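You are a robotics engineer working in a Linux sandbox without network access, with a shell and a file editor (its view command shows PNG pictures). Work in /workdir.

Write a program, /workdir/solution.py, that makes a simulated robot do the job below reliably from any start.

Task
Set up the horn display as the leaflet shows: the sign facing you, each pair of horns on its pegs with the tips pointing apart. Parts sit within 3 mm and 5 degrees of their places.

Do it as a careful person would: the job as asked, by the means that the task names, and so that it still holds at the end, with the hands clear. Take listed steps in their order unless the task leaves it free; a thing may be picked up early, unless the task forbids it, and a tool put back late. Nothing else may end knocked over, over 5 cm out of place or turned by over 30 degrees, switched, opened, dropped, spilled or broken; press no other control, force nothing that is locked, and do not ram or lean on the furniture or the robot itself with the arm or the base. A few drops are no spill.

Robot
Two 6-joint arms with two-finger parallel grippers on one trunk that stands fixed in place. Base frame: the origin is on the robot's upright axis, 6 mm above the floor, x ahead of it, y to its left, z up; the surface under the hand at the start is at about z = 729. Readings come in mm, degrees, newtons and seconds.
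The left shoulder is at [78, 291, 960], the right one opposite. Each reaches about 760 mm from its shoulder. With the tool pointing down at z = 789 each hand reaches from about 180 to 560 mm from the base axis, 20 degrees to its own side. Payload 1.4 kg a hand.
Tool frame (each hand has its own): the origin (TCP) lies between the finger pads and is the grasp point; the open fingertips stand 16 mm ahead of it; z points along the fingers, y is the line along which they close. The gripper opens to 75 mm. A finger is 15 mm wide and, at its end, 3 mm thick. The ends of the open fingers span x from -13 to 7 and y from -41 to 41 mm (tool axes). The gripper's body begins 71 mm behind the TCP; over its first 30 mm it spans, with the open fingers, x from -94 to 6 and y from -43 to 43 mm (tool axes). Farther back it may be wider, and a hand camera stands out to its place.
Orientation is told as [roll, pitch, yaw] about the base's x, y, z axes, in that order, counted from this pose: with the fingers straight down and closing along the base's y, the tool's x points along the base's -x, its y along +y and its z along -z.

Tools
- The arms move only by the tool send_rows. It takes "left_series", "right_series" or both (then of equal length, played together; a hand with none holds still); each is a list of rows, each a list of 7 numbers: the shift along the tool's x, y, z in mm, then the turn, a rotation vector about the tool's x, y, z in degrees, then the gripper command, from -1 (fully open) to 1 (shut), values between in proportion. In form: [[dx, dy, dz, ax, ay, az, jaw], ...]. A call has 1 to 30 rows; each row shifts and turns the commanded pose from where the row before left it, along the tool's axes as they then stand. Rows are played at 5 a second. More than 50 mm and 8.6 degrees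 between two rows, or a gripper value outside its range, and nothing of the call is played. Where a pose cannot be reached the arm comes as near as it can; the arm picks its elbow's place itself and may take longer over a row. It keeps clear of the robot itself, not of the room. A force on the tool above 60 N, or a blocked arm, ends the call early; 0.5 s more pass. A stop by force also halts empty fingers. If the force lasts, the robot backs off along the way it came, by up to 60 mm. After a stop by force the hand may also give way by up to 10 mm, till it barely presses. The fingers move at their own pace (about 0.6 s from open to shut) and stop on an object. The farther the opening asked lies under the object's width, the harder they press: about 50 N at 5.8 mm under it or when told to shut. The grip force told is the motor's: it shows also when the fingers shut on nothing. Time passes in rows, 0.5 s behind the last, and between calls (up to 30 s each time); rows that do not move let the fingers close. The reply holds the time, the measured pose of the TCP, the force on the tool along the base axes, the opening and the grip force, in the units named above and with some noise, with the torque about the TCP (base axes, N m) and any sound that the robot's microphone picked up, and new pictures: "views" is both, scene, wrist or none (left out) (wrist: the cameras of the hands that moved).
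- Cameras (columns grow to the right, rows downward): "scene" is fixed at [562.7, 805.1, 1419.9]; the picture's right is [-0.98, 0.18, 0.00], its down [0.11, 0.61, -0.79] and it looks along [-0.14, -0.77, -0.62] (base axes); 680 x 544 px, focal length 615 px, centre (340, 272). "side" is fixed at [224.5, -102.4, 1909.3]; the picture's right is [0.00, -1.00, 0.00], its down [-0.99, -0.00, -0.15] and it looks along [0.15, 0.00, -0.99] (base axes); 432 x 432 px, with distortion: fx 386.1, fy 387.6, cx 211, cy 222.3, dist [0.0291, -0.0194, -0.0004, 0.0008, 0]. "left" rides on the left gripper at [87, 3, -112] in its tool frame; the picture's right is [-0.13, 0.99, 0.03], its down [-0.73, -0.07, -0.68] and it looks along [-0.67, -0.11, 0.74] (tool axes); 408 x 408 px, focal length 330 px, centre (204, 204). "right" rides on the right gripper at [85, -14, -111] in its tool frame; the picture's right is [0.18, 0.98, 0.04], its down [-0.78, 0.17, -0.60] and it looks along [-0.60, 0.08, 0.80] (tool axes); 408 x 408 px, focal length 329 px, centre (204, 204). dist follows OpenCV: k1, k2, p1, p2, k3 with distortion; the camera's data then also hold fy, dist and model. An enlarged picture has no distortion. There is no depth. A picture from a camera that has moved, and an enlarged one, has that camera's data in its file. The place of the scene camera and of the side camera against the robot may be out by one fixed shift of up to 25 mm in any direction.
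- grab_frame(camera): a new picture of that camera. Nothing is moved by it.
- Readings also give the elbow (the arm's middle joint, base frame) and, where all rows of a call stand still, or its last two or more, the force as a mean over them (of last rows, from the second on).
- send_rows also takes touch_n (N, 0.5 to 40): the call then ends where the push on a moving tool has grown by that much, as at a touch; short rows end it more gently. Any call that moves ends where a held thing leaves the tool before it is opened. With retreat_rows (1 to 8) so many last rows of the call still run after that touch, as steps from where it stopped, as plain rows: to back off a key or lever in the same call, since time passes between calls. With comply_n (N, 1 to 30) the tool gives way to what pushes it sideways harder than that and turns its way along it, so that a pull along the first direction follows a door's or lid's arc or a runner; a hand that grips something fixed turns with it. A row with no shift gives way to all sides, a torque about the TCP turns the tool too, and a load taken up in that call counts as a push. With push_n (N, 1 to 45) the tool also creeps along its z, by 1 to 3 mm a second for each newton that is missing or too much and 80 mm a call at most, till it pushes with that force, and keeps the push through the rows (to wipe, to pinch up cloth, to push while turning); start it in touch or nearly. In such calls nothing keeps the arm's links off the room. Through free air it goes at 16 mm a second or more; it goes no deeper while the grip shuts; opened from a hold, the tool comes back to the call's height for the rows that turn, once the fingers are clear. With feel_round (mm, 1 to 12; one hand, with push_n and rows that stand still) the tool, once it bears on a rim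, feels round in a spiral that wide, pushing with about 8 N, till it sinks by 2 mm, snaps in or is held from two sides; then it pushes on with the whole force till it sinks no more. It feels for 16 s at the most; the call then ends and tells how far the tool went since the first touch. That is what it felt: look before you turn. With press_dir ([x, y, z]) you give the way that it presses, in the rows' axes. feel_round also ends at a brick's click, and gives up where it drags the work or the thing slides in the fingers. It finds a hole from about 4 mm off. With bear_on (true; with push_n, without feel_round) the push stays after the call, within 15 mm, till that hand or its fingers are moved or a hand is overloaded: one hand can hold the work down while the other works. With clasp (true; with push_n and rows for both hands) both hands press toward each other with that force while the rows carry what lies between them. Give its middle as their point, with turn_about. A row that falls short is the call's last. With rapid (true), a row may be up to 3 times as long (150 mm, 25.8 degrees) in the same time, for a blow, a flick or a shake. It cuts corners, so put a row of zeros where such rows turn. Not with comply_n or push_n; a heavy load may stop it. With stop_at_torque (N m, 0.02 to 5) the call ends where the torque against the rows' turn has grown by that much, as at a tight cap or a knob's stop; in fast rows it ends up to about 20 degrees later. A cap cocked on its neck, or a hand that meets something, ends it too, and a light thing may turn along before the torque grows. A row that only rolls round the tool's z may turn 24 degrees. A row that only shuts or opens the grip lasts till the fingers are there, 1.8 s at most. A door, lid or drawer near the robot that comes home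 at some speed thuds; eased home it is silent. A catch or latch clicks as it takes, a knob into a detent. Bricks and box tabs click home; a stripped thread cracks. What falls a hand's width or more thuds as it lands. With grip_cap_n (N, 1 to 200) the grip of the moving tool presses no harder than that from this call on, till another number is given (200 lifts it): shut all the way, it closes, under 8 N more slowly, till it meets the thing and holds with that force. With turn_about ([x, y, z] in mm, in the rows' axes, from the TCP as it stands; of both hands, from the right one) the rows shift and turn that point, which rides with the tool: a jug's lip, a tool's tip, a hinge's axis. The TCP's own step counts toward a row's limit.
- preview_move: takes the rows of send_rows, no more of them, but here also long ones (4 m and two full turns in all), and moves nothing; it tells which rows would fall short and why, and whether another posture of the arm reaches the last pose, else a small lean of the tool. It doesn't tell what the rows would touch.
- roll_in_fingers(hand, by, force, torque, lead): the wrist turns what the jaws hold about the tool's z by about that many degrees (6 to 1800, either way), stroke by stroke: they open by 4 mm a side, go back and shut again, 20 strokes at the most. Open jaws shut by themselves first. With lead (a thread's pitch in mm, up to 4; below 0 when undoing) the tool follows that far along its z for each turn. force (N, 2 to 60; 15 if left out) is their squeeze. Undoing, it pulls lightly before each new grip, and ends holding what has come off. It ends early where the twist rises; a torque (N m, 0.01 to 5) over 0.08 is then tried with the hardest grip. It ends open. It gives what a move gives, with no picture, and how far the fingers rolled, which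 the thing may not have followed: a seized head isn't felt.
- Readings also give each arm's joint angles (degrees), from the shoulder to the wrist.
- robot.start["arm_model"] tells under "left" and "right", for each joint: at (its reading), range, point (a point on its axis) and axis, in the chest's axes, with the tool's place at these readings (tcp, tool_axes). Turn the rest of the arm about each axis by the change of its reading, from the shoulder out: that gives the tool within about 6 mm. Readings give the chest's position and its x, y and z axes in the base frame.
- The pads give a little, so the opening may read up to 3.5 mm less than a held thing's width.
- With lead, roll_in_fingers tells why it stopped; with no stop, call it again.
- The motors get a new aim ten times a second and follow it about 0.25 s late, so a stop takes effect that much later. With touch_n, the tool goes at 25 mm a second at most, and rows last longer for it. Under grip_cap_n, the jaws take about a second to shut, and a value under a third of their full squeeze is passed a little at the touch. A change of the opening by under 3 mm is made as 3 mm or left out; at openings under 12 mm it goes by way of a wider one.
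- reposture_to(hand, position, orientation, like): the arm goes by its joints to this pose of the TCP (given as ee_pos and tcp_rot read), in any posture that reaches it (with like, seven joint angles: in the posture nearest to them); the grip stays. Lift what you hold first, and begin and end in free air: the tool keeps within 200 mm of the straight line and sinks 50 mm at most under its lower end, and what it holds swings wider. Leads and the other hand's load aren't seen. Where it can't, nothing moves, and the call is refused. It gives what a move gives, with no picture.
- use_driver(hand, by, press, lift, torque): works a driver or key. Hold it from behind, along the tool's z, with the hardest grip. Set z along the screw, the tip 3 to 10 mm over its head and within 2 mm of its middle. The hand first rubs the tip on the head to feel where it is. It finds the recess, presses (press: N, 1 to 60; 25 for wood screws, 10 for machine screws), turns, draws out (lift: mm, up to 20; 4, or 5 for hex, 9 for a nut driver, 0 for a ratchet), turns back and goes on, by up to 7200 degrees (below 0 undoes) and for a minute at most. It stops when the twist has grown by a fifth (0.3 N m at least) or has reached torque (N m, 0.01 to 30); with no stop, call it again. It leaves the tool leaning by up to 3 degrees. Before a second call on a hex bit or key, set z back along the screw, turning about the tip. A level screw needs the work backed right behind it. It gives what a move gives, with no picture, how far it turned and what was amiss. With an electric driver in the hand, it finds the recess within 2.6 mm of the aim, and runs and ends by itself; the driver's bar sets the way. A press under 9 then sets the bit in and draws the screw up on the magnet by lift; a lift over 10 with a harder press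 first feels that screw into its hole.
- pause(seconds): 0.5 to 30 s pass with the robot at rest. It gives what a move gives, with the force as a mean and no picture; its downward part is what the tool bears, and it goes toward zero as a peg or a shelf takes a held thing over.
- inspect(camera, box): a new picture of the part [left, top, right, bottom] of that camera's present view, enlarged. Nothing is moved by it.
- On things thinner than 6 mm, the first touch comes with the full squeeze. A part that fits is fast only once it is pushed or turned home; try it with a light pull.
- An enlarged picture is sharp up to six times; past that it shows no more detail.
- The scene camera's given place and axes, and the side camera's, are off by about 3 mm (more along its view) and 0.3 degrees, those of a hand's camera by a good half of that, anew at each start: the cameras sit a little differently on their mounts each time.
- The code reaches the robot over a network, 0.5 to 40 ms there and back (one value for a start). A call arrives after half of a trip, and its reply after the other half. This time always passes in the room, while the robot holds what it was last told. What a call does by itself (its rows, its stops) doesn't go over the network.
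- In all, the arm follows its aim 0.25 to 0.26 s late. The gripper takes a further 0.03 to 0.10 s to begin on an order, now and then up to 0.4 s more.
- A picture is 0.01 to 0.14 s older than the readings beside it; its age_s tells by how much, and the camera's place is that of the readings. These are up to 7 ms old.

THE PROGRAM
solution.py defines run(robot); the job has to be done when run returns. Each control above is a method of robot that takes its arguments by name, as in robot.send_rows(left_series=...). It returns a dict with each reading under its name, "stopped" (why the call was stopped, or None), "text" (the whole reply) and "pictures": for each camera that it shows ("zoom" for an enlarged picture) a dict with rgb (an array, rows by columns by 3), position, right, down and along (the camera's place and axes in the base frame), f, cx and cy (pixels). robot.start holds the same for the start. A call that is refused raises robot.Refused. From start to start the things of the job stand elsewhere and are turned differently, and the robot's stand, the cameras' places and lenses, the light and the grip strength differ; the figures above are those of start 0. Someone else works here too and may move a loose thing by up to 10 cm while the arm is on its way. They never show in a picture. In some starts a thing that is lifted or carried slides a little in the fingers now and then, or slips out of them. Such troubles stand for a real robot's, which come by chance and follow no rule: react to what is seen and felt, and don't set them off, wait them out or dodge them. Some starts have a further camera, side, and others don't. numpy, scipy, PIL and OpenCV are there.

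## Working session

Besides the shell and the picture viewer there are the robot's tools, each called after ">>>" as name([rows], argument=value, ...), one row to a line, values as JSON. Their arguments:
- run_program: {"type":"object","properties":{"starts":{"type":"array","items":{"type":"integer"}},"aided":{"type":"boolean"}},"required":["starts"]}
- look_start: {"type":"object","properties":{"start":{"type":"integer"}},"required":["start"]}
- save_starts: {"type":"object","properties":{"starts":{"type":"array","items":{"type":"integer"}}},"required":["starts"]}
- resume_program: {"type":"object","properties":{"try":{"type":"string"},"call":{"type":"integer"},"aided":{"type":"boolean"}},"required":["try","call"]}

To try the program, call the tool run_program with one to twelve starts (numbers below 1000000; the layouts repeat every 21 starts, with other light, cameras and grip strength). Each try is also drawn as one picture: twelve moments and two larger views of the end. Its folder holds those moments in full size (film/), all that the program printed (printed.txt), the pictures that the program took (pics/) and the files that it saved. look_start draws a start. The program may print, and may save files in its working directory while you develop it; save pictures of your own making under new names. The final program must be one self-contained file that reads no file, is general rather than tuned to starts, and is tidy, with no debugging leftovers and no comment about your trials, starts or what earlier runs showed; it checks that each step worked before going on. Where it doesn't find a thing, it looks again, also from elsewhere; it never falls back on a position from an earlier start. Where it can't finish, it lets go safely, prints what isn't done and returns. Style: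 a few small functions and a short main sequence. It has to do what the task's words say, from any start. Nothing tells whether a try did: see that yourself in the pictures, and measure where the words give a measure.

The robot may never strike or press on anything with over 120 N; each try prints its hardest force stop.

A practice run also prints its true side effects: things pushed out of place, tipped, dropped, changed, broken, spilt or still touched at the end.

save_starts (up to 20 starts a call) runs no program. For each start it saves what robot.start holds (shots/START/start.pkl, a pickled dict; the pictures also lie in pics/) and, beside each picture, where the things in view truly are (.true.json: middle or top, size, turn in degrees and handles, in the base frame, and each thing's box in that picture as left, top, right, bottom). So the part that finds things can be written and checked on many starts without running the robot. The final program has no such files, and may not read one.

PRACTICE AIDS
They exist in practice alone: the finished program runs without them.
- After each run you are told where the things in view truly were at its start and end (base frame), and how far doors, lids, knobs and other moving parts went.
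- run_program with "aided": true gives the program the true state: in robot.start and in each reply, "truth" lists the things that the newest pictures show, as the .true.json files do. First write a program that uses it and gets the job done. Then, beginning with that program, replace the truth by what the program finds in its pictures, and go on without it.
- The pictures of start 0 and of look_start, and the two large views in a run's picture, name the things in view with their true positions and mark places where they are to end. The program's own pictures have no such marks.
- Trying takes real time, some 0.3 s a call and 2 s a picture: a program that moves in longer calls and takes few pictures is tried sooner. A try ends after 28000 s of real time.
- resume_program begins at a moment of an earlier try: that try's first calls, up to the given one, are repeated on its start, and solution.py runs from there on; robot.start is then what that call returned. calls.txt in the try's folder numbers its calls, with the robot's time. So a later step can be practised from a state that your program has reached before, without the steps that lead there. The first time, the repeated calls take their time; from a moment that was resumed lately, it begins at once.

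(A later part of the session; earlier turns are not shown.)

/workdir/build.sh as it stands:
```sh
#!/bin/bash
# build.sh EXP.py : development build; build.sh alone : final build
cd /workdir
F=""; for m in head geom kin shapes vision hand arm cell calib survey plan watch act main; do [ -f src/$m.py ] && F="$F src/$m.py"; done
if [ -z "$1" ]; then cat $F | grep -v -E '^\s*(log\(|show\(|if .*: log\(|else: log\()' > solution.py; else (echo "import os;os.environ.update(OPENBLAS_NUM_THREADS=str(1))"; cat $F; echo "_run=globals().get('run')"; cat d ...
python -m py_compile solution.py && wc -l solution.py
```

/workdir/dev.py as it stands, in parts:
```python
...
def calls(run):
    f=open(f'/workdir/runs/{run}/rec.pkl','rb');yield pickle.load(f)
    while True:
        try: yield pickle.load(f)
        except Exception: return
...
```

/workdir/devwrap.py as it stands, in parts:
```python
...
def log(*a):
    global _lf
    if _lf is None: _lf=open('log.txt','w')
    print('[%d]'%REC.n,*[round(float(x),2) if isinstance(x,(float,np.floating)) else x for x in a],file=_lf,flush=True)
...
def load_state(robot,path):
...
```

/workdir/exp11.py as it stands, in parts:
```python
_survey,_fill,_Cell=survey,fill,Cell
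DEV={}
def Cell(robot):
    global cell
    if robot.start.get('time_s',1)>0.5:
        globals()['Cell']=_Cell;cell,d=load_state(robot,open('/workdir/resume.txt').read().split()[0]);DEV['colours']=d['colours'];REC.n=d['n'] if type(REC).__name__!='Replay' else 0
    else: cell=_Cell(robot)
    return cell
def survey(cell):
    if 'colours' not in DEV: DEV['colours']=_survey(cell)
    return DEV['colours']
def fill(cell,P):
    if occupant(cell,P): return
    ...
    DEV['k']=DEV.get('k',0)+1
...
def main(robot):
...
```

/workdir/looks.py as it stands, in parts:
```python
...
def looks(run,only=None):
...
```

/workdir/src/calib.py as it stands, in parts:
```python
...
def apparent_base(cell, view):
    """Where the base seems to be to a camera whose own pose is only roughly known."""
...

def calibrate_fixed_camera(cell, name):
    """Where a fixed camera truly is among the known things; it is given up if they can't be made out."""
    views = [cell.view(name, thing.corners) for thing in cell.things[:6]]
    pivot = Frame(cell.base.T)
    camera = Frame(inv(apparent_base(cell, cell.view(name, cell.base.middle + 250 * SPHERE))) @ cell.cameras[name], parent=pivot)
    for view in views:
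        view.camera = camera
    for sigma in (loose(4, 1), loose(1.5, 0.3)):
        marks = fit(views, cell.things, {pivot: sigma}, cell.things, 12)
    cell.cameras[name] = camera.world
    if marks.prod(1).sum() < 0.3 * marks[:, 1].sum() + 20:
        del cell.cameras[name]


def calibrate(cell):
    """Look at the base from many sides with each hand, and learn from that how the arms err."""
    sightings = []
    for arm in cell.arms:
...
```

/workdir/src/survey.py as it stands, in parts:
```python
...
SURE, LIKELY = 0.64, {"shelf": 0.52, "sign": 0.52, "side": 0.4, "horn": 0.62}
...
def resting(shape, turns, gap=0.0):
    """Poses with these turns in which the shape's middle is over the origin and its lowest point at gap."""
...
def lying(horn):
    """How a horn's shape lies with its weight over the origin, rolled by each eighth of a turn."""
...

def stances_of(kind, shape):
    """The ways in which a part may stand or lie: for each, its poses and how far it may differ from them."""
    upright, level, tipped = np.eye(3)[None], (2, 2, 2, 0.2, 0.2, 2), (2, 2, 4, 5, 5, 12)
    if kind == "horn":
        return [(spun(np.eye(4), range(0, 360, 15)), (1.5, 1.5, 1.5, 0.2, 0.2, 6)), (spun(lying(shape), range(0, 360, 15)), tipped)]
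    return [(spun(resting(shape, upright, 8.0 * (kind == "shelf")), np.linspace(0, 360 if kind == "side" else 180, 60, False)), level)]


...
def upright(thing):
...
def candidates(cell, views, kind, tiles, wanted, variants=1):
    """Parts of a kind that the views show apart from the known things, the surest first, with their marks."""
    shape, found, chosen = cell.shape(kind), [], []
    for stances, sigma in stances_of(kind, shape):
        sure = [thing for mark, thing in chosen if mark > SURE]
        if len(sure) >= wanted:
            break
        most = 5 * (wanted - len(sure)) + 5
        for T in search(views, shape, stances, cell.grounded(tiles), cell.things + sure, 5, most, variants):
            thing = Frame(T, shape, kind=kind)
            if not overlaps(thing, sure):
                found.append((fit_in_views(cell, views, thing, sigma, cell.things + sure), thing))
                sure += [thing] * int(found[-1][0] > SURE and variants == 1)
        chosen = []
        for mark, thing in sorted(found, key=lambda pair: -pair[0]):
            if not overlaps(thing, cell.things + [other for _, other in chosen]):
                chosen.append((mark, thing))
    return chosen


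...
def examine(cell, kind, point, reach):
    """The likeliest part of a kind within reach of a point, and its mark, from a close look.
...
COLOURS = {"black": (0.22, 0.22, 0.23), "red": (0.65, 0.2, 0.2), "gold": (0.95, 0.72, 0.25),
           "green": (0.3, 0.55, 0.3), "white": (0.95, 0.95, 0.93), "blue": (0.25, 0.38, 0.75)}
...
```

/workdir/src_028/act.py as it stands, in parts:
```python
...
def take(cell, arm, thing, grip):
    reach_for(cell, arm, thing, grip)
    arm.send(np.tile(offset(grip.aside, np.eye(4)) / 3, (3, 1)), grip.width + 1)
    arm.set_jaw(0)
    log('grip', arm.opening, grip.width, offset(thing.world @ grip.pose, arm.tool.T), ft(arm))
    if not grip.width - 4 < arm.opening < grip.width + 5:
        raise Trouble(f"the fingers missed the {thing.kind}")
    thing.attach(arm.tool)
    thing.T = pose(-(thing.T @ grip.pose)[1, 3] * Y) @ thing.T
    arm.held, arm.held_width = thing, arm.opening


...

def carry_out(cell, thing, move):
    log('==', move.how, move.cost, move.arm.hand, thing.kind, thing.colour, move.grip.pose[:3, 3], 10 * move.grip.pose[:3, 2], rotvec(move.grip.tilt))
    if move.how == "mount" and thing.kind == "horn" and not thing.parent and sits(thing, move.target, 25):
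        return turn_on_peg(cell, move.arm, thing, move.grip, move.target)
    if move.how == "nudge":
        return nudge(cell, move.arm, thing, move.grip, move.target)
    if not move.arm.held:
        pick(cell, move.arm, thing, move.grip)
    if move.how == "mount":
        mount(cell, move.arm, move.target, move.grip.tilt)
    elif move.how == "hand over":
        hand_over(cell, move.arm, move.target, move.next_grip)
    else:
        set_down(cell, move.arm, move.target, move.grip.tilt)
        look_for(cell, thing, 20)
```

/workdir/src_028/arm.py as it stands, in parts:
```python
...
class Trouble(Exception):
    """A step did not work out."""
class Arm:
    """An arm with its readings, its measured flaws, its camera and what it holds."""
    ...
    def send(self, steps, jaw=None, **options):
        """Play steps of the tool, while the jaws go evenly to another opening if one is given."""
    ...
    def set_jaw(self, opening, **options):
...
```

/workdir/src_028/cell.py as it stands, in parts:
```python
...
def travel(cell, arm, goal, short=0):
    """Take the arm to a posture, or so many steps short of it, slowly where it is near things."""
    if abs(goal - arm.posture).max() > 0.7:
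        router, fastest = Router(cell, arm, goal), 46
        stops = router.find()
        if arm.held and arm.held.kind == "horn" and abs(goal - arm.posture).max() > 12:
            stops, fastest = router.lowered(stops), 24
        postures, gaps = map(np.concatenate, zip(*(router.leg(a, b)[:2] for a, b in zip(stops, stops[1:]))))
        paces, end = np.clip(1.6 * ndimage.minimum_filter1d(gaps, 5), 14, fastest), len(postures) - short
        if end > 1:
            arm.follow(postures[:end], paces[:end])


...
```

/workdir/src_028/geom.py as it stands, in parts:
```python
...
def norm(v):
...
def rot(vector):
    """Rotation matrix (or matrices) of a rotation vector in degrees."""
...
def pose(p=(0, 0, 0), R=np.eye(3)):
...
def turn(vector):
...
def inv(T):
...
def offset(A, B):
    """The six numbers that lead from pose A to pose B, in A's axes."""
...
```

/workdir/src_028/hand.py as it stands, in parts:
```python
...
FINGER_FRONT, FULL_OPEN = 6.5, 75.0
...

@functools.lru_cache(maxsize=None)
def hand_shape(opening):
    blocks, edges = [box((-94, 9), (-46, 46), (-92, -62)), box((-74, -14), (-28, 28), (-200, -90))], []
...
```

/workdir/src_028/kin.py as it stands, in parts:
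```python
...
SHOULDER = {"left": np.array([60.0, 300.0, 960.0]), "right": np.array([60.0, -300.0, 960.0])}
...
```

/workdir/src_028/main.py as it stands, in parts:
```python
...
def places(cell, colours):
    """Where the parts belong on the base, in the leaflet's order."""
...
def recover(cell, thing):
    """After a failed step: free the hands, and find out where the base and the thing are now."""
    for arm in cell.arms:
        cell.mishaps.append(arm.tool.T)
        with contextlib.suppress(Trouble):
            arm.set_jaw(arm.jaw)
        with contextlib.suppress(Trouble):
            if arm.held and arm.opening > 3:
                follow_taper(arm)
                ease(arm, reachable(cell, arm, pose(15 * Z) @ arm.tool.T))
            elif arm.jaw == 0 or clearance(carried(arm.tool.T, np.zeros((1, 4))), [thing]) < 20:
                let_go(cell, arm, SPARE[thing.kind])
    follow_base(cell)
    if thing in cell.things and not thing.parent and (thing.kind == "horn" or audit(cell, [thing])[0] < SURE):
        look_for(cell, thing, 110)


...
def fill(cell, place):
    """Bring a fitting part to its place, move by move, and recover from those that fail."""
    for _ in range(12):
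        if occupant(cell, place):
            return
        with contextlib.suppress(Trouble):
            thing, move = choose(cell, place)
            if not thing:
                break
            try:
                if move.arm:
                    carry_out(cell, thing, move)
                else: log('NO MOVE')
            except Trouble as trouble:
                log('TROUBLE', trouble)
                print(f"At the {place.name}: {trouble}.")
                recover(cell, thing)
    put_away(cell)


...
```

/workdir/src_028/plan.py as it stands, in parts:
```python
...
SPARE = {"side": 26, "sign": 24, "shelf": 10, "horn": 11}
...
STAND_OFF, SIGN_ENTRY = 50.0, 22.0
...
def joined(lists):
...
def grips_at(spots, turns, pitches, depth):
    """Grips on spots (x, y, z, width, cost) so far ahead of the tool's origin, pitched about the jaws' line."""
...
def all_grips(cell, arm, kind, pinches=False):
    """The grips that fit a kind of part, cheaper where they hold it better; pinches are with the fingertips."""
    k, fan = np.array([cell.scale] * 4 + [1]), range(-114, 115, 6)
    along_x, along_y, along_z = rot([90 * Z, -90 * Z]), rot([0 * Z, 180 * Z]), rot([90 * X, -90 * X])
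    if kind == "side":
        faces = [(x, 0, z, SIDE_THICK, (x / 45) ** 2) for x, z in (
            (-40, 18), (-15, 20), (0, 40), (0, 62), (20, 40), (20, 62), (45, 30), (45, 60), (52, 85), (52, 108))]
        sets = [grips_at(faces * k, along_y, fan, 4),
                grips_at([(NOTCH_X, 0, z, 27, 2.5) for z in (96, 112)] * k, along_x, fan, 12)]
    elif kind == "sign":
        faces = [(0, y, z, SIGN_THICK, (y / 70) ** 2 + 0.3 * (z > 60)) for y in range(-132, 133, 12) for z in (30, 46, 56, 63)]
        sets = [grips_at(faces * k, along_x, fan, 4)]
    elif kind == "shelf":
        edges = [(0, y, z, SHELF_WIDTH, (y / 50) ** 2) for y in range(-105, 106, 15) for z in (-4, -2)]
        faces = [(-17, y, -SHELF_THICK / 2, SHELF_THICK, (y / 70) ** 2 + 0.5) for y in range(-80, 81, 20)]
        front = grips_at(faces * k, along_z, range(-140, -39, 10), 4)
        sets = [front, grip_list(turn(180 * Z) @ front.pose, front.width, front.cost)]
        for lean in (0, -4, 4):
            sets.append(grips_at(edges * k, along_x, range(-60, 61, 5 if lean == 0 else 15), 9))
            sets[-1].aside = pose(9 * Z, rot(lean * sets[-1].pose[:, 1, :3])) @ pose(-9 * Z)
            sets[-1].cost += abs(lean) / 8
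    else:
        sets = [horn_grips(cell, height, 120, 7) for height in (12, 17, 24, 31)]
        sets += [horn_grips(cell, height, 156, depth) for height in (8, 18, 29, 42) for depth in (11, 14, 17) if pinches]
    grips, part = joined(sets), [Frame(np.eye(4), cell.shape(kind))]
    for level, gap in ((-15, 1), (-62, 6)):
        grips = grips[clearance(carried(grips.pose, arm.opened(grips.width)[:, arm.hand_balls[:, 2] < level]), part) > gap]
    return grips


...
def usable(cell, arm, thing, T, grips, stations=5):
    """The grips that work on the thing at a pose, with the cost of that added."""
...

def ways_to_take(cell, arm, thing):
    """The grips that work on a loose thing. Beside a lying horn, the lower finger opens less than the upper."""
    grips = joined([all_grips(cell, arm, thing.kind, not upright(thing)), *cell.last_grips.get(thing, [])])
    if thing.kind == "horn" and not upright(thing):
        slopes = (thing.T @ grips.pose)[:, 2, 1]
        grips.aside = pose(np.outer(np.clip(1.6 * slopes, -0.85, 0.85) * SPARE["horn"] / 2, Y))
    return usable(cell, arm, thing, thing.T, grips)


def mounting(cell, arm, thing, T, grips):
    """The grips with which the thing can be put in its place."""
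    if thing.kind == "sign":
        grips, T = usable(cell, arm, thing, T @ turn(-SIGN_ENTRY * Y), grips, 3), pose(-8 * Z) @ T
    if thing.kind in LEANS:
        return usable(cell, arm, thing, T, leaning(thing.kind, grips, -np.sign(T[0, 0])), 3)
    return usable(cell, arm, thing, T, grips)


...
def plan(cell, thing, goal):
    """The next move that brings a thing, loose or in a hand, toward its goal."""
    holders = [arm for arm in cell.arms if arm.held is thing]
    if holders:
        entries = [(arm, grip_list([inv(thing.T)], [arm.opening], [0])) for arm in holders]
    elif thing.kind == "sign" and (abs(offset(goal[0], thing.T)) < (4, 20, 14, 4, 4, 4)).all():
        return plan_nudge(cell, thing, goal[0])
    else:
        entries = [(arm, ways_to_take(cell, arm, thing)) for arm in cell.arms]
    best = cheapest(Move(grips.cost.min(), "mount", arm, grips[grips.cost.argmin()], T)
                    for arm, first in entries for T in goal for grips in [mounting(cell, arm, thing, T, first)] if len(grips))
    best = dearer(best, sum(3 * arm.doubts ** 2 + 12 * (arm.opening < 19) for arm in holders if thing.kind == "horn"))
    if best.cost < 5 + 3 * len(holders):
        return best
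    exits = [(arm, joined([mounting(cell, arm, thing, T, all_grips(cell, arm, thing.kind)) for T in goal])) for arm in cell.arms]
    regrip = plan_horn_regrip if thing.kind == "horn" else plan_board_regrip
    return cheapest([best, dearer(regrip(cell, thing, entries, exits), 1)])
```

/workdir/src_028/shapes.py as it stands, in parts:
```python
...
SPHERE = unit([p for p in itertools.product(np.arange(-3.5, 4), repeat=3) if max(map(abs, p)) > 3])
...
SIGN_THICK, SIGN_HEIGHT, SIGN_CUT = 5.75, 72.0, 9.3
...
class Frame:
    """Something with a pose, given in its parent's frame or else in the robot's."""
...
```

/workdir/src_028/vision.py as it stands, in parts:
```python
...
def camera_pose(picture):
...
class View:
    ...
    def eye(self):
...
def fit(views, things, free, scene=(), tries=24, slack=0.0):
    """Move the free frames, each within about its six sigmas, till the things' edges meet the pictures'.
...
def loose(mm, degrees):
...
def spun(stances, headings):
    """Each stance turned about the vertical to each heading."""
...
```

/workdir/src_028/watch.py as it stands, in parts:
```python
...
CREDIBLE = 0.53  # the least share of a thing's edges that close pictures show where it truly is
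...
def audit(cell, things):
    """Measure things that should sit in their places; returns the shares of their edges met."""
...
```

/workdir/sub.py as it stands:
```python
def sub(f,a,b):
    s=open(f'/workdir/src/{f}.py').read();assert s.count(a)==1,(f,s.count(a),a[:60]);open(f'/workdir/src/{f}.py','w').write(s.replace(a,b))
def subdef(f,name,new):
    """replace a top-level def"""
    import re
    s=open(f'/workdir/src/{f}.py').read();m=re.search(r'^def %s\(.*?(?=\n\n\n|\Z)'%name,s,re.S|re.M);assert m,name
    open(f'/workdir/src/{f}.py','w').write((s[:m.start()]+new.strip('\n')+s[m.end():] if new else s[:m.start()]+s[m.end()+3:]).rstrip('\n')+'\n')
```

View /workdir/tmp/m.png

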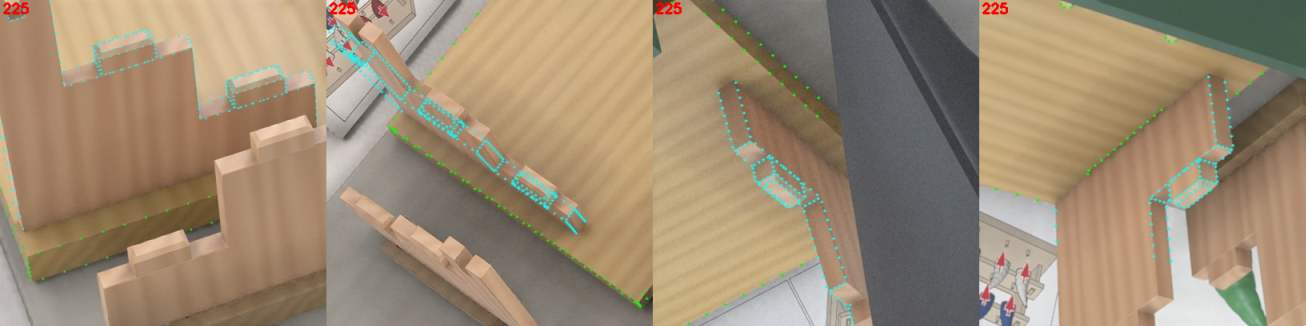

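```bash
cd /workdir; cat > t35.py <<'E'
# redo the fixed cameras' calibration from records
from looks import *
np.set_printoptions(precision=1,suppress=True,linewidth=200)
for run in sorted(glob.glob('runs/'+sys.argv[1]+'*')):
    run=run[5:];S=sorted(int(re.findall(r'state(\d+)',f)[0]) for f in glob.glob(f'/workdir/runs/{run}/state*.pkl'))
    if not S: continue
    it=calls(run);st=last=next(it);told={k:camera_pose(p) for k,p in st['pictures'].items()};P=collections.defaultdict(list)
    for n,(name,k,r) in enumerate(it):
        if n>S[0]: break
        if 'left_ee_pos' in r and not P: last=r
        if name=='inspect' and k['camera'] not in SHOULDER and n>40: p=r['pictures']['zoom'];p['rgb']=cv2.imdecode(p['rgb'],1);P[k['camera']].append(r)
    class Rb:
        start=dict(last,pictures=st['pictures'])
        def inspect(camera,box): return P[camera].pop(0)
    cell,d=load_state(Rb,f'runs/{run}/state{S[0]}.pkl');o=[]
    f0=dev.fit;M=[]
    def f(*a,**k): M.append(f0(*a,**k));return M[-1]
    dev.fit=f
    for c in P:
        def e(T): v=offset(told[c],T);return '%3.0f/%.1f'%(norm(v[:3]),norm(v[3:]))
        old=e(cell.cameras[c]) if c in cell.cameras else 'del';cell.cameras[c]=told[c];dev.calibrate_fixed_camera(cell,c)
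        o.append('%s %s -> %s %.2f'%(c,old,e(cell.cameras[c]) if c in cell.cameras else 'del',M[-1].prod(1).sum()/M[-1][:,1].sum()))
    dev.fit=f0;print(run[9:],*o,flush=True)
E
(python t35.py 028 > tmp/o1.txt & python t35.py 027 > tmp/o2.txt; wait)
cat > tmp/a.py <<'E'
from sub import *
subdef('calib','calibrate_fixed_camera','''
def calibrate_fixed_camera(cell, name):
    """Where a fixed camera truly is among the known things; it is given up if they can't be made out."""
    views, told, found = [cell.view(name, thing.corners) for thing in cell.things[:6]], cell.cameras[name], []
    seen = apparent_base(cell, cell.view(name, cell.base.middle + 250 * SPHERE))
    for guess in (seen, pose(seen[:3, 3], cell.base.T[:3, :3])):
        pivot = Frame(cell.base.T)
        camera = Frame(inv(guess) @ told, parent=pivot)
        for view in views:
            view.camera = camera
        for sigma in (loose(8, 1), loose(4, 1), loose(1.5, 0.3)):
            marks = fit(views, cell.things, {pivot: sigma}, cell.things, 12)
        found.append((marks.prod(1).sum() / (marks[:, 1].sum() + 60), camera.world))
    share, cell.cameras[name] = max(found, key=lambda pair: pair[0])
    if share < 0.4 or norm(offset(told, cell.cameras[name])[3:]) > 2.5:
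        del cell.cameras[name]
''')
E
python - < tmp/a.py; (python t35.py 028 > tmp/o3.txt & python t35.py 027 > tmp/o4.txt; wait); paste <(cat tmp/o1.txt tmp/o2.txt | awk '{print $1,"old",$6,$11}') <(cat tmp/o3.txt tmp/o4.txt)
```

```text
105 old 0.67 0.76	105 scene  15/0.3 ->  15/0.3 0.67 side  15/0.4 ->  15/0.4 0.76
106 old 0.68 0.76	106 scene  13/0.4 ->  13/0.4 0.68 side  15/0.3 ->  15/0.3 0.76
108 old 0.67 0.69	108 scene  21/0.6 ->  21/0.6 0.67 side  18/0.2 ->  18/0.2 0.69
110 old 0.70 0.69	110 scene  10/0.4 ->  10/0.4 0.70 side  11/0.6 ->  11/0.6 0.69
111 old 0.56 0.64	111 scene  17/0.4 ->  16/0.4 0.56 side   9/0.4 ->   9/0.4 0.64
113 old 0.63 0.70	113 scene  16/0.6 ->  16/0.6 0.63 side  14/0.2 ->  14/0.2 0.70
115 old 0.67 0.67	115 scene  13/0.2 ->  13/0.2 0.67 side  90/4.1 ->  16/0.3 0.67
116 old 0.72 0.74	116 scene  15/0.2 ->  15/0.2 0.72 side  18/0.3 ->  18/0.3 0.74
118 old 0.67 0.78	118 scene  13/0.3 ->  13/0.3 0.67 side  15/0.2 ->  15/0.2 0.78
124 old 0.69 0.35	124 scene  10/0.3 ->  10/0.3 0.69 side  10/0.4 ->  10/0.4 0.68
125 old 0.62 0.73	125 scene  13/0.7 ->  13/0.7 0.62 side  15/0.4 ->  14/0.3 0.73
101 old 0.71 0.74	101 scene  12/0.3 ->  12/0.3 0.71 side  11/0.3 ->  11/0.3 0.74
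63 old 0.61 0.69	63 scene  15/0.4 ->  15/0.4 0.61 side  16/0.1 ->  16/0.1 0.69
64 old 0.67 0.76	64 scene  21/0.6 ->  21/0.6 0.67 side  14/0.6 ->  14/0.6 0.76
69 old 0.72 0.71	69 scene  18/0.7 ->  18/0.7 0.72 side  17/0.4 ->  17/0.4 0.71
76 old 0.68 0.68	76 scene  12/0.3 ->  11/0.3 0.68 side  13/0.2 ->  14/0.3 0.68
79 old 0.71 0.71	79 scene  14/0.6 ->  14/0.6 0.71 side   7/0.3 ->   7/0.3 0.71
83 old 0.68 0.77	83 scene  15/0.4 ->  15/0.4 0.68 side  17/0.3 ->  17/0.3 0.77
84 old 0.67 0.76	84 scene   5/0.3 ->   5/0.3 0.67 side   6/0.3 ->   7/0.3 0.76
86 old 0.73 0.73	86 scene  18/0.9 ->  18/0.9 0.73 side  11/0.9 ->  11/0.9 0.73
91 old 0.65 0.73	91 scene  11/0.3 ->  11/0.3 0.65 side  14/0.2 ->  14/0.2 0.73
95 old 0.68 0.68	95 scene  12/0.4 ->  12/0.4 0.68 side  14/0.3 ->  14/0.3 0.68
98 old 0.64 0.75	98 scene  16/0.4 ->  15/0.4 0.64 side  17/0.2 ->  16/0.2 0.75
```

```bash
cd /workdir; cat > tmp/a.py <<'E'
from sub import *
sub('calib','[3:]) > 2.5:','[3:]) > 2:')
sub('plan','< (4, 20, 14, 4, 4, 4)','< (5, 20, 20, 5, 5, 5)')
sub('main','audit(cell, [thing])[0] < SURE','audit(cell, [thing])[0] < CREDIBLE')
sub('main','''                if move.arm:
                    carry_out(cell, thing, move)
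                else: log('NO MOVE')
            except''','''                carry_out(cell, thing, move)
            except''')
sub('main','''                if move.arm:
                    carry_out(cell, thing, move)
''','''                carry_out(cell, thing, move)
''')
sub('act','''def carry_out(cell, thing, move):
''','''def carry_out(cell, thing, move):
    if not move.arm:
        raise Trouble(f"no way was found to handle the {thing.kind}")
''')
E
python - < tmp/a.py; grep -n "^def search" -B22 -A34 src/vision.py | cut -d- -f2- | cut -c1-140; grep -n -E "^[A-Z_, ]+ = " src/shapes.py | cut -c1-150; grep -n "^def side_shape" -A14 src/shapes.py; grep -n "^def sign_shape" -A8 src/shapes.py
```

```text
        near = cv2.blur(cv2.dilate(near, np.ones((wide | 1,) * 2)), (wide + 1 | 1,) * 2)
        maps.append((120 * free * (near - cv2.blur(near, (10 * wide + 11,) * 2))).astype(np.int8))
    return np.array(maps), free > 0.5


def score_tile(view, maps, free, shape, stances, spots):
    """For each stance at each of some close spots: how much of its outline meets edges, and is in sight."""
    T = inv(view.camera.world) @ pose(spots.mean(0)) @ stances
    local = shape.sketches[np.argmax(unit(inv(T)[:, :3, 3] - shape.middle) @ SPHERE.T, 1)]
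    points = apply(T, local[..., :3])
    across = np.cross(points, local[..., 3:] @ np.swapaxes(T[:, :3, :3], 1, 2))
    direction = np.round(np.arctan2(across[..., 1], across[..., 0]) * 8 / np.pi).astype(np.int32) % 8
    shifts = ((spots - spots.mean(0)) @ view.camera.world[:3, :3]).astype(np.float32)
    x, y, z = (points[..., i, None].astype(np.float32) + shifts[:, i] for i in range(3))
    gain = np.float32(view.f) / np.maximum(z, 1)
    column, row = (np.clip(v * gain + np.float32(c + 0.5), 0, int(n) - 1).astype(np.int32)
                   for v, c, n in zip((x, y), view.centre, view.size))
    pixels = row * free.shape[1] + column
    hits = maps.take(direction[..., None] * free.size + pixels).sum(1, dtype=np.int16) / 120
    return np.array([hits, free.take(pixels).sum(1, dtype=np.int16)]) / pixels.shape[1]


222:def search(views, shape, stances, tiles, scene=(), spread=4.0, most=8, variants=1):
    """Poses at which the pictures seem to show the shape, the likeliest first."""
    height = apply(stances, [shape.middle])[:, 0, 2].mean() + 8
    totals = np.zeros((len(tiles), 2, len(stances), tiles.shape[1]), np.float16)
    for view in views:
        maps, free = edge_maps(view, scene, tiles[..., 2].mean() + height, spread)
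        in_sight = view.sample(view.project(tiles + height * Z), free.view(np.uint8)).mean(1) > 0.15
        for i in np.flatnonzero(in_sight | (len(views) == 1)):
            totals[i] += score_tile(view, maps, free, shape, stances, tiles[i])
    found = []
    vacant = clearance(np.insert(tiles + 11 * Z, 3, 8, 2)[:, :, None], scene, 1.0) > 0
    for spots, (met, seen), allowed in zip(tiles, totals, vacant):
        scores = met / (seen + 2) * allowed
        for i in np.argsort(-scores.max(1))[:variants]:
            found.append((scores[i].max(), pose(spots[scores[i].argmax()]) @ stances[i]))
    return [T for _, T in sorted(found, key=lambda pair: -pair[0])[:most]]


def tiling(frame, x, y, pitch):
    """Spots so far apart over a rectangle in a frame, in square tiles of nine by nine."""
    side = 9 * pitch
    axes = [(a + b) / 2 + (np.arange(n) - (n - 1) / 2) * side for a, b in (x, y) for n in [int((b - a) / side) + 1]]
    spots = box(*axes, [0])[:, None] + pitch * box(range(-4, 5), range(-4, 5), [0])
    return apply(frame, spots)


def spun(stances, headings):
    """Each stance turned about the vertical to each heading."""
    return (turn(np.outer(headings, Z))[:, None] @ np.reshape(stances, (-1, 4, 4))).reshape(-1, 4, 4)
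2:SPHERE = unit([p for p in itertools.product(np.arange(-3.5, 4), repeat=3) if max(map(abs, p)) > 3])
128:LENGTH, BASE_DEPTH, BASE_HEIGHT = 288.0, 187.9, 17.3
129:SLOT_X, SLOT_Y, SIDE_THICK, TENON_DEPTH, TAB_HEIGHT, CHAMFER = 26.0, 126.7, 8.6, 14.4, 10.7, 1.6
130:ROW_X, STEP_Z, PEG_Y = (-68.9, -15.4, 38.3), (34.5, 77.7), (84.6, 34.5, -34.5, -84.6)
131:SHELF_WIDTH, SHELF_THICK, PEG_HEIGHT, PEG_RADIUS = 49.9, 8.6, 10.4, 2.7
132:NOTCH_X, NOTCH_WIDTH, NOTCH_Z, POST_TOP = 52.6, 6.5, 121.1, 144.0
133:SIGN_THICK, SIGN_HEIGHT, SIGN_CUT = 5.75, 72.0, 9.3
134:MAT_DEPTH, MAT_THICK, PLAN_AT, PLAN_SCALE = 19.2, 10.6, (65.0, -125.0, 0.0), 0.475
135:HORN_FOOT, HORN_HEIGHT = 1.0, 64.7
136:HORN_LEAN = (0.0, 0.0, 0.77, 2.73, 5.83, 10.1, 15.66, 22.46)
137:HORN_GIRTH = (15.6, 14.93, 13.72, 11.85, 9.67, 6.94, 3.98, 0.65)
160:def side_shape():
161-    """The stepped side, post toward +x; its frame lies where its tenon begins."""
162-    y, end, post, riser, notch, (low, high) = span(0, SIDE_THICK), 66.2, 39.2, -14.5, span(NOTCH_X, NOTCH_WIDTH), STEP_Z
163-    turns = [(-end, 0), (end, POST_TOP), (notch[1], NOTCH_Z), (notch[0], POST_TOP), (post, high), (riser, low)]
164-    polygon = [p for (x, z), (_, before) in zip(turns, np.roll(turns, 1, 0)) for p in ((x, before), (x, z))]
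165-    blocks = [((-end, end), low), ((riser, end), high), ((post, end), NOTCH_Z), ((post, notch[0]), POST_TOP),
166-              ((notch[1], end), POST_TOP)]
167-    body = Shape([box(x, y, (0, z)) for x, z in blocks], prism(polygon, 1, *y))
168-    tabs = [tongue(x - SLOT_X, 23.0, z, TAB_HEIGHT) for x, z in zip(ROW_X[1:], STEP_Z)]
169-    return sum(tabs, body + tongue(0, 67.2, 0, -TENON_DEPTH))
170-
171-
172-def sign_shape():
173-    """The sign, lettering toward -x; its frame lies in the middle of its lower edge."""
174-    x, y = span(0, SIGN_THICK), span(0, LENGTH)
172:def sign_shape():
173-    """The sign, lettering toward -x; its frame lies in the middle of its lower edge."""
174-    x, y = span(0, SIGN_THICK), span(0, LENGTH)
175-    cuts = [p for a, b in (span(-SLOT_Y, 10.6), span(SLOT_Y, 10.6))
176-            for p in ((a, 0), (a, SIGN_CUT), (b, SIGN_CUT), (b, 0))]
177-    polygon = [(y[0], 0)] + cuts + [(y[1], 0), (y[1], SIGN_HEIGHT), (y[0], SIGN_HEIGHT)]
178-    blocks = [box(x, y, (SIGN_CUT, SIGN_HEIGHT))] + [
179-        box(x, (polygon[i][0], polygon[i + 1][0]), (0, SIGN_HEIGHT)) for i in (0, 4, 8)]
180-    return Shape(blocks, prism(polygon, 0, *x))
```

```bash
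cd /workdir; cat > tmp/a.py <<'E'
from sub import *
subdef('survey','stances_of','''
def stances_of(kind, shape, fallen=False):
    """The ways in which a part may stand, lie or have fallen: for each, its poses and how far it may differ from them."""
    if kind == "horn":
        return [(spun(np.eye(4), range(0, 360, 15)), (1.5, 1.5, 1.5, 0.2, 0.2, 6)),
                (spun(lying(shape), range(0, 360, 15)), (2, 2, 4, 5, 5, 12))]
    delivered = resting(shape, np.eye(3)[None], 8.0 * (kind == "shelf"))
    ways = [(spun(delivered, np.linspace(0, 360 if kind == "side" else 180, 60, False)), (2, 2, 2, 0.2, 0.2, 2))]
    falls = {"side": np.outer((90, -90), X), "sign": np.outer((90, -90), Y), "shelf": np.outer((0, 158, 90), Y)}[kind]
    return ways + [(spun(resting(shape, R[None], 6.0), range(0, 360, 3)), (4, 4, 6, 6, 6, 6)) for R in rot(falls) if fallen]
''')
sub('survey','in stances_of(kind, shape):','in stances_of(kind, shape, bool(cell.mishaps)):')
sub('plan','''        sets = [grips_at(faces * k, along_x, fan, 4)]
''','''        sets = [grips_at(faces * k, along_x, fan, 4)] + [edge_pinches(cell, along_z, side) for side in (1, -1) if pinches]
''')
sub('plan','''            sets[-1].cost += abs(lean) / 8
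''','''            sets[-1].cost += abs(lean) / 8
        sets += [grips_at(edges * k, along_x, range(135, 226, 15), 12)] * pinches
''')
sub('plan','''@functools.lru_cache(maxsize=None)
def all_grips''','''def edge_pinches(cell, turns, side):
    """Grips across the lying sign, which the jaws barely span: one finger goes down first and draws up to its edge."""
    height, tip = SIGN_HEIGHT * cell.scale, np.array([0, side * FULL_OPEN / 2, 16])
    spots = [(0, y, height / 2, min(height + 3, FULL_OPEN), 3 + (y / 50) ** 2) for y in range(-75, 76, 15)]
    grips = grips_at(spots, turns, [middle + pitch for middle in (90, -90) for pitch in range(-20, 21, 10)], 14)
    grips.pose = grips.pose @ pose(-side * (FULL_OPEN - height + 4) / 2 * Y)
    grips.aside = pose(tip + 6 * side * Y, rot(5 * side * X)) @ pose(-tip)
    return grips


@functools.lru_cache(maxsize=None)
def all_grips''')
sub('plan','''T @ turn(-SIGN_ENTRY * Y), grips, 3), pose(-8 * Z) @ T''','''T @ turn(-SIGN_ENTRY * Y), grips[grips.width < 10], 3), pose(-8 * Z) @ T''')
subdef('plan','ways_to_take','''
def ways_to_take(cell, arm, thing):
    """The grips that work on a loose thing. Beside a lying horn, the lower finger opens less than the upper."""
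    grips = joined([all_grips(cell, arm, thing.kind, not upright(thing)), *cell.last_grips.get(thing, [])])
    if thing.kind == "horn" and not upright(thing):
        slopes = (thing.T @ grips.pose)[:, 2, 1]
        grips.aside = pose(np.outer(np.clip(1.6 * slopes, -0.85, 0.85) * SPARE["horn"] / 2, Y))
    return usable(cell, arm, thing, thing.T, grips)
''')
sub('act','''    arm.send(np.tile(offset(grip.aside, np.eye(4)) / 3, (3, 1)), grip.width + 1)
''','''    across = np.r_[Y, 0, 0, 0]
    arm.send(offset(grip.aside, np.eye(4)) / 3 * np.repeat([across, 1 - across], 3, 0), grip.width + 1)
''')
E
python - < tmp/a.py; cat > tmp/a.py <<'E'
from looks import *
np.set_printoptions(precision=1,suppress=True,linewidth=160)
for n,line,cell,views,point,tr in looks('028_start113',[562,727,881]):
    cell.things=[t for t in cell.things if t.kind!='sign'];cell.mishaps=[np.eye(4)];t0=time.time()
    dev.close_views=lambda *a:views
    m,t=dev.examine(cell,'sign',point,110)
    print(n,point,round(m,2),t.middle,t.T[:3,0]*10,'%.0fs'%(time.time()-t0))
    if m>.6:
        cell.things.append(t);mv=plan(cell,t,cell.base.T@places(cell,list(COLOURS))[4].poses);print(mv.cost,mv.how,mv.arm and mv.grip.pose[:3,3],'%.0fs'%(time.time()-t0))
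E
python - < tmp/a.py
```

```text
562 [294.3 -79.7 747.9] 0.77 [ 268.4 -184.1  760.8] [ 1.3 -0.4 -9.9] 3s
8.13240084757499 hand over [-13.8  -2.4  39.5] 7s
727 [222.4 -69.6 737.4] 0.57 [ 274.  -182.1  754.5] [ 1.2  0.3 -9.9] 4s
881 [263.9 -75.7 747.9] 0.75 [ 268.8 -185.9  760.3] [ 1.2 -0.4 -9.9] 3s
8.078617489543607 hand over [-14.   -0.   39.5] 7s
```

```bash
cd /workdir; python - <<'E'
from sub import *
sub('cell','if arm.held and arm.held.kind == "horn" and abs(','if arm.held and abs(')
E
(cat exp11.py; cat <<'E'
_follow=Arm.follow
def follow(self,postures,paces):
    rng=DEV.setdefault('rng',np.random.default_rng(int(REC.start['left_ee_pos'][0]*10)))
    want=DEV.setdefault('want',[1,2,3,4,5,5][int(rng.integers(6))])
    if self.held and self.held.kind!='horn' and len(postures)>14 and DEV['k'] in (want,5) and DEV['k'] not in DEV.setdefault('done',[]):
        DEV['done'].append(DEV['k']);k=int(rng.integers(3,min(len(postures),25)+1));_follow(self,postures[:k],paces[:k])
        log('INJECTED DROP',self.held.kind,offset(cell.base.T,self.held.world)[:3]);self.set_jaw(self.opening+8);self.set_jaw(0)
        raise Trouble('test drop')
    _follow(self,postures,paces)
Arm.follow=follow
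COUNT=5
def judge(*a): pass
E
) > exp13.py; bash build.sh exp13.py; rm -rf runs/02[1345]_*/pics runs/01*/pics; df -h . | tail -1
```

```text
2549 solution.py
/dev/vda        252G   25G   57G  31% /
```

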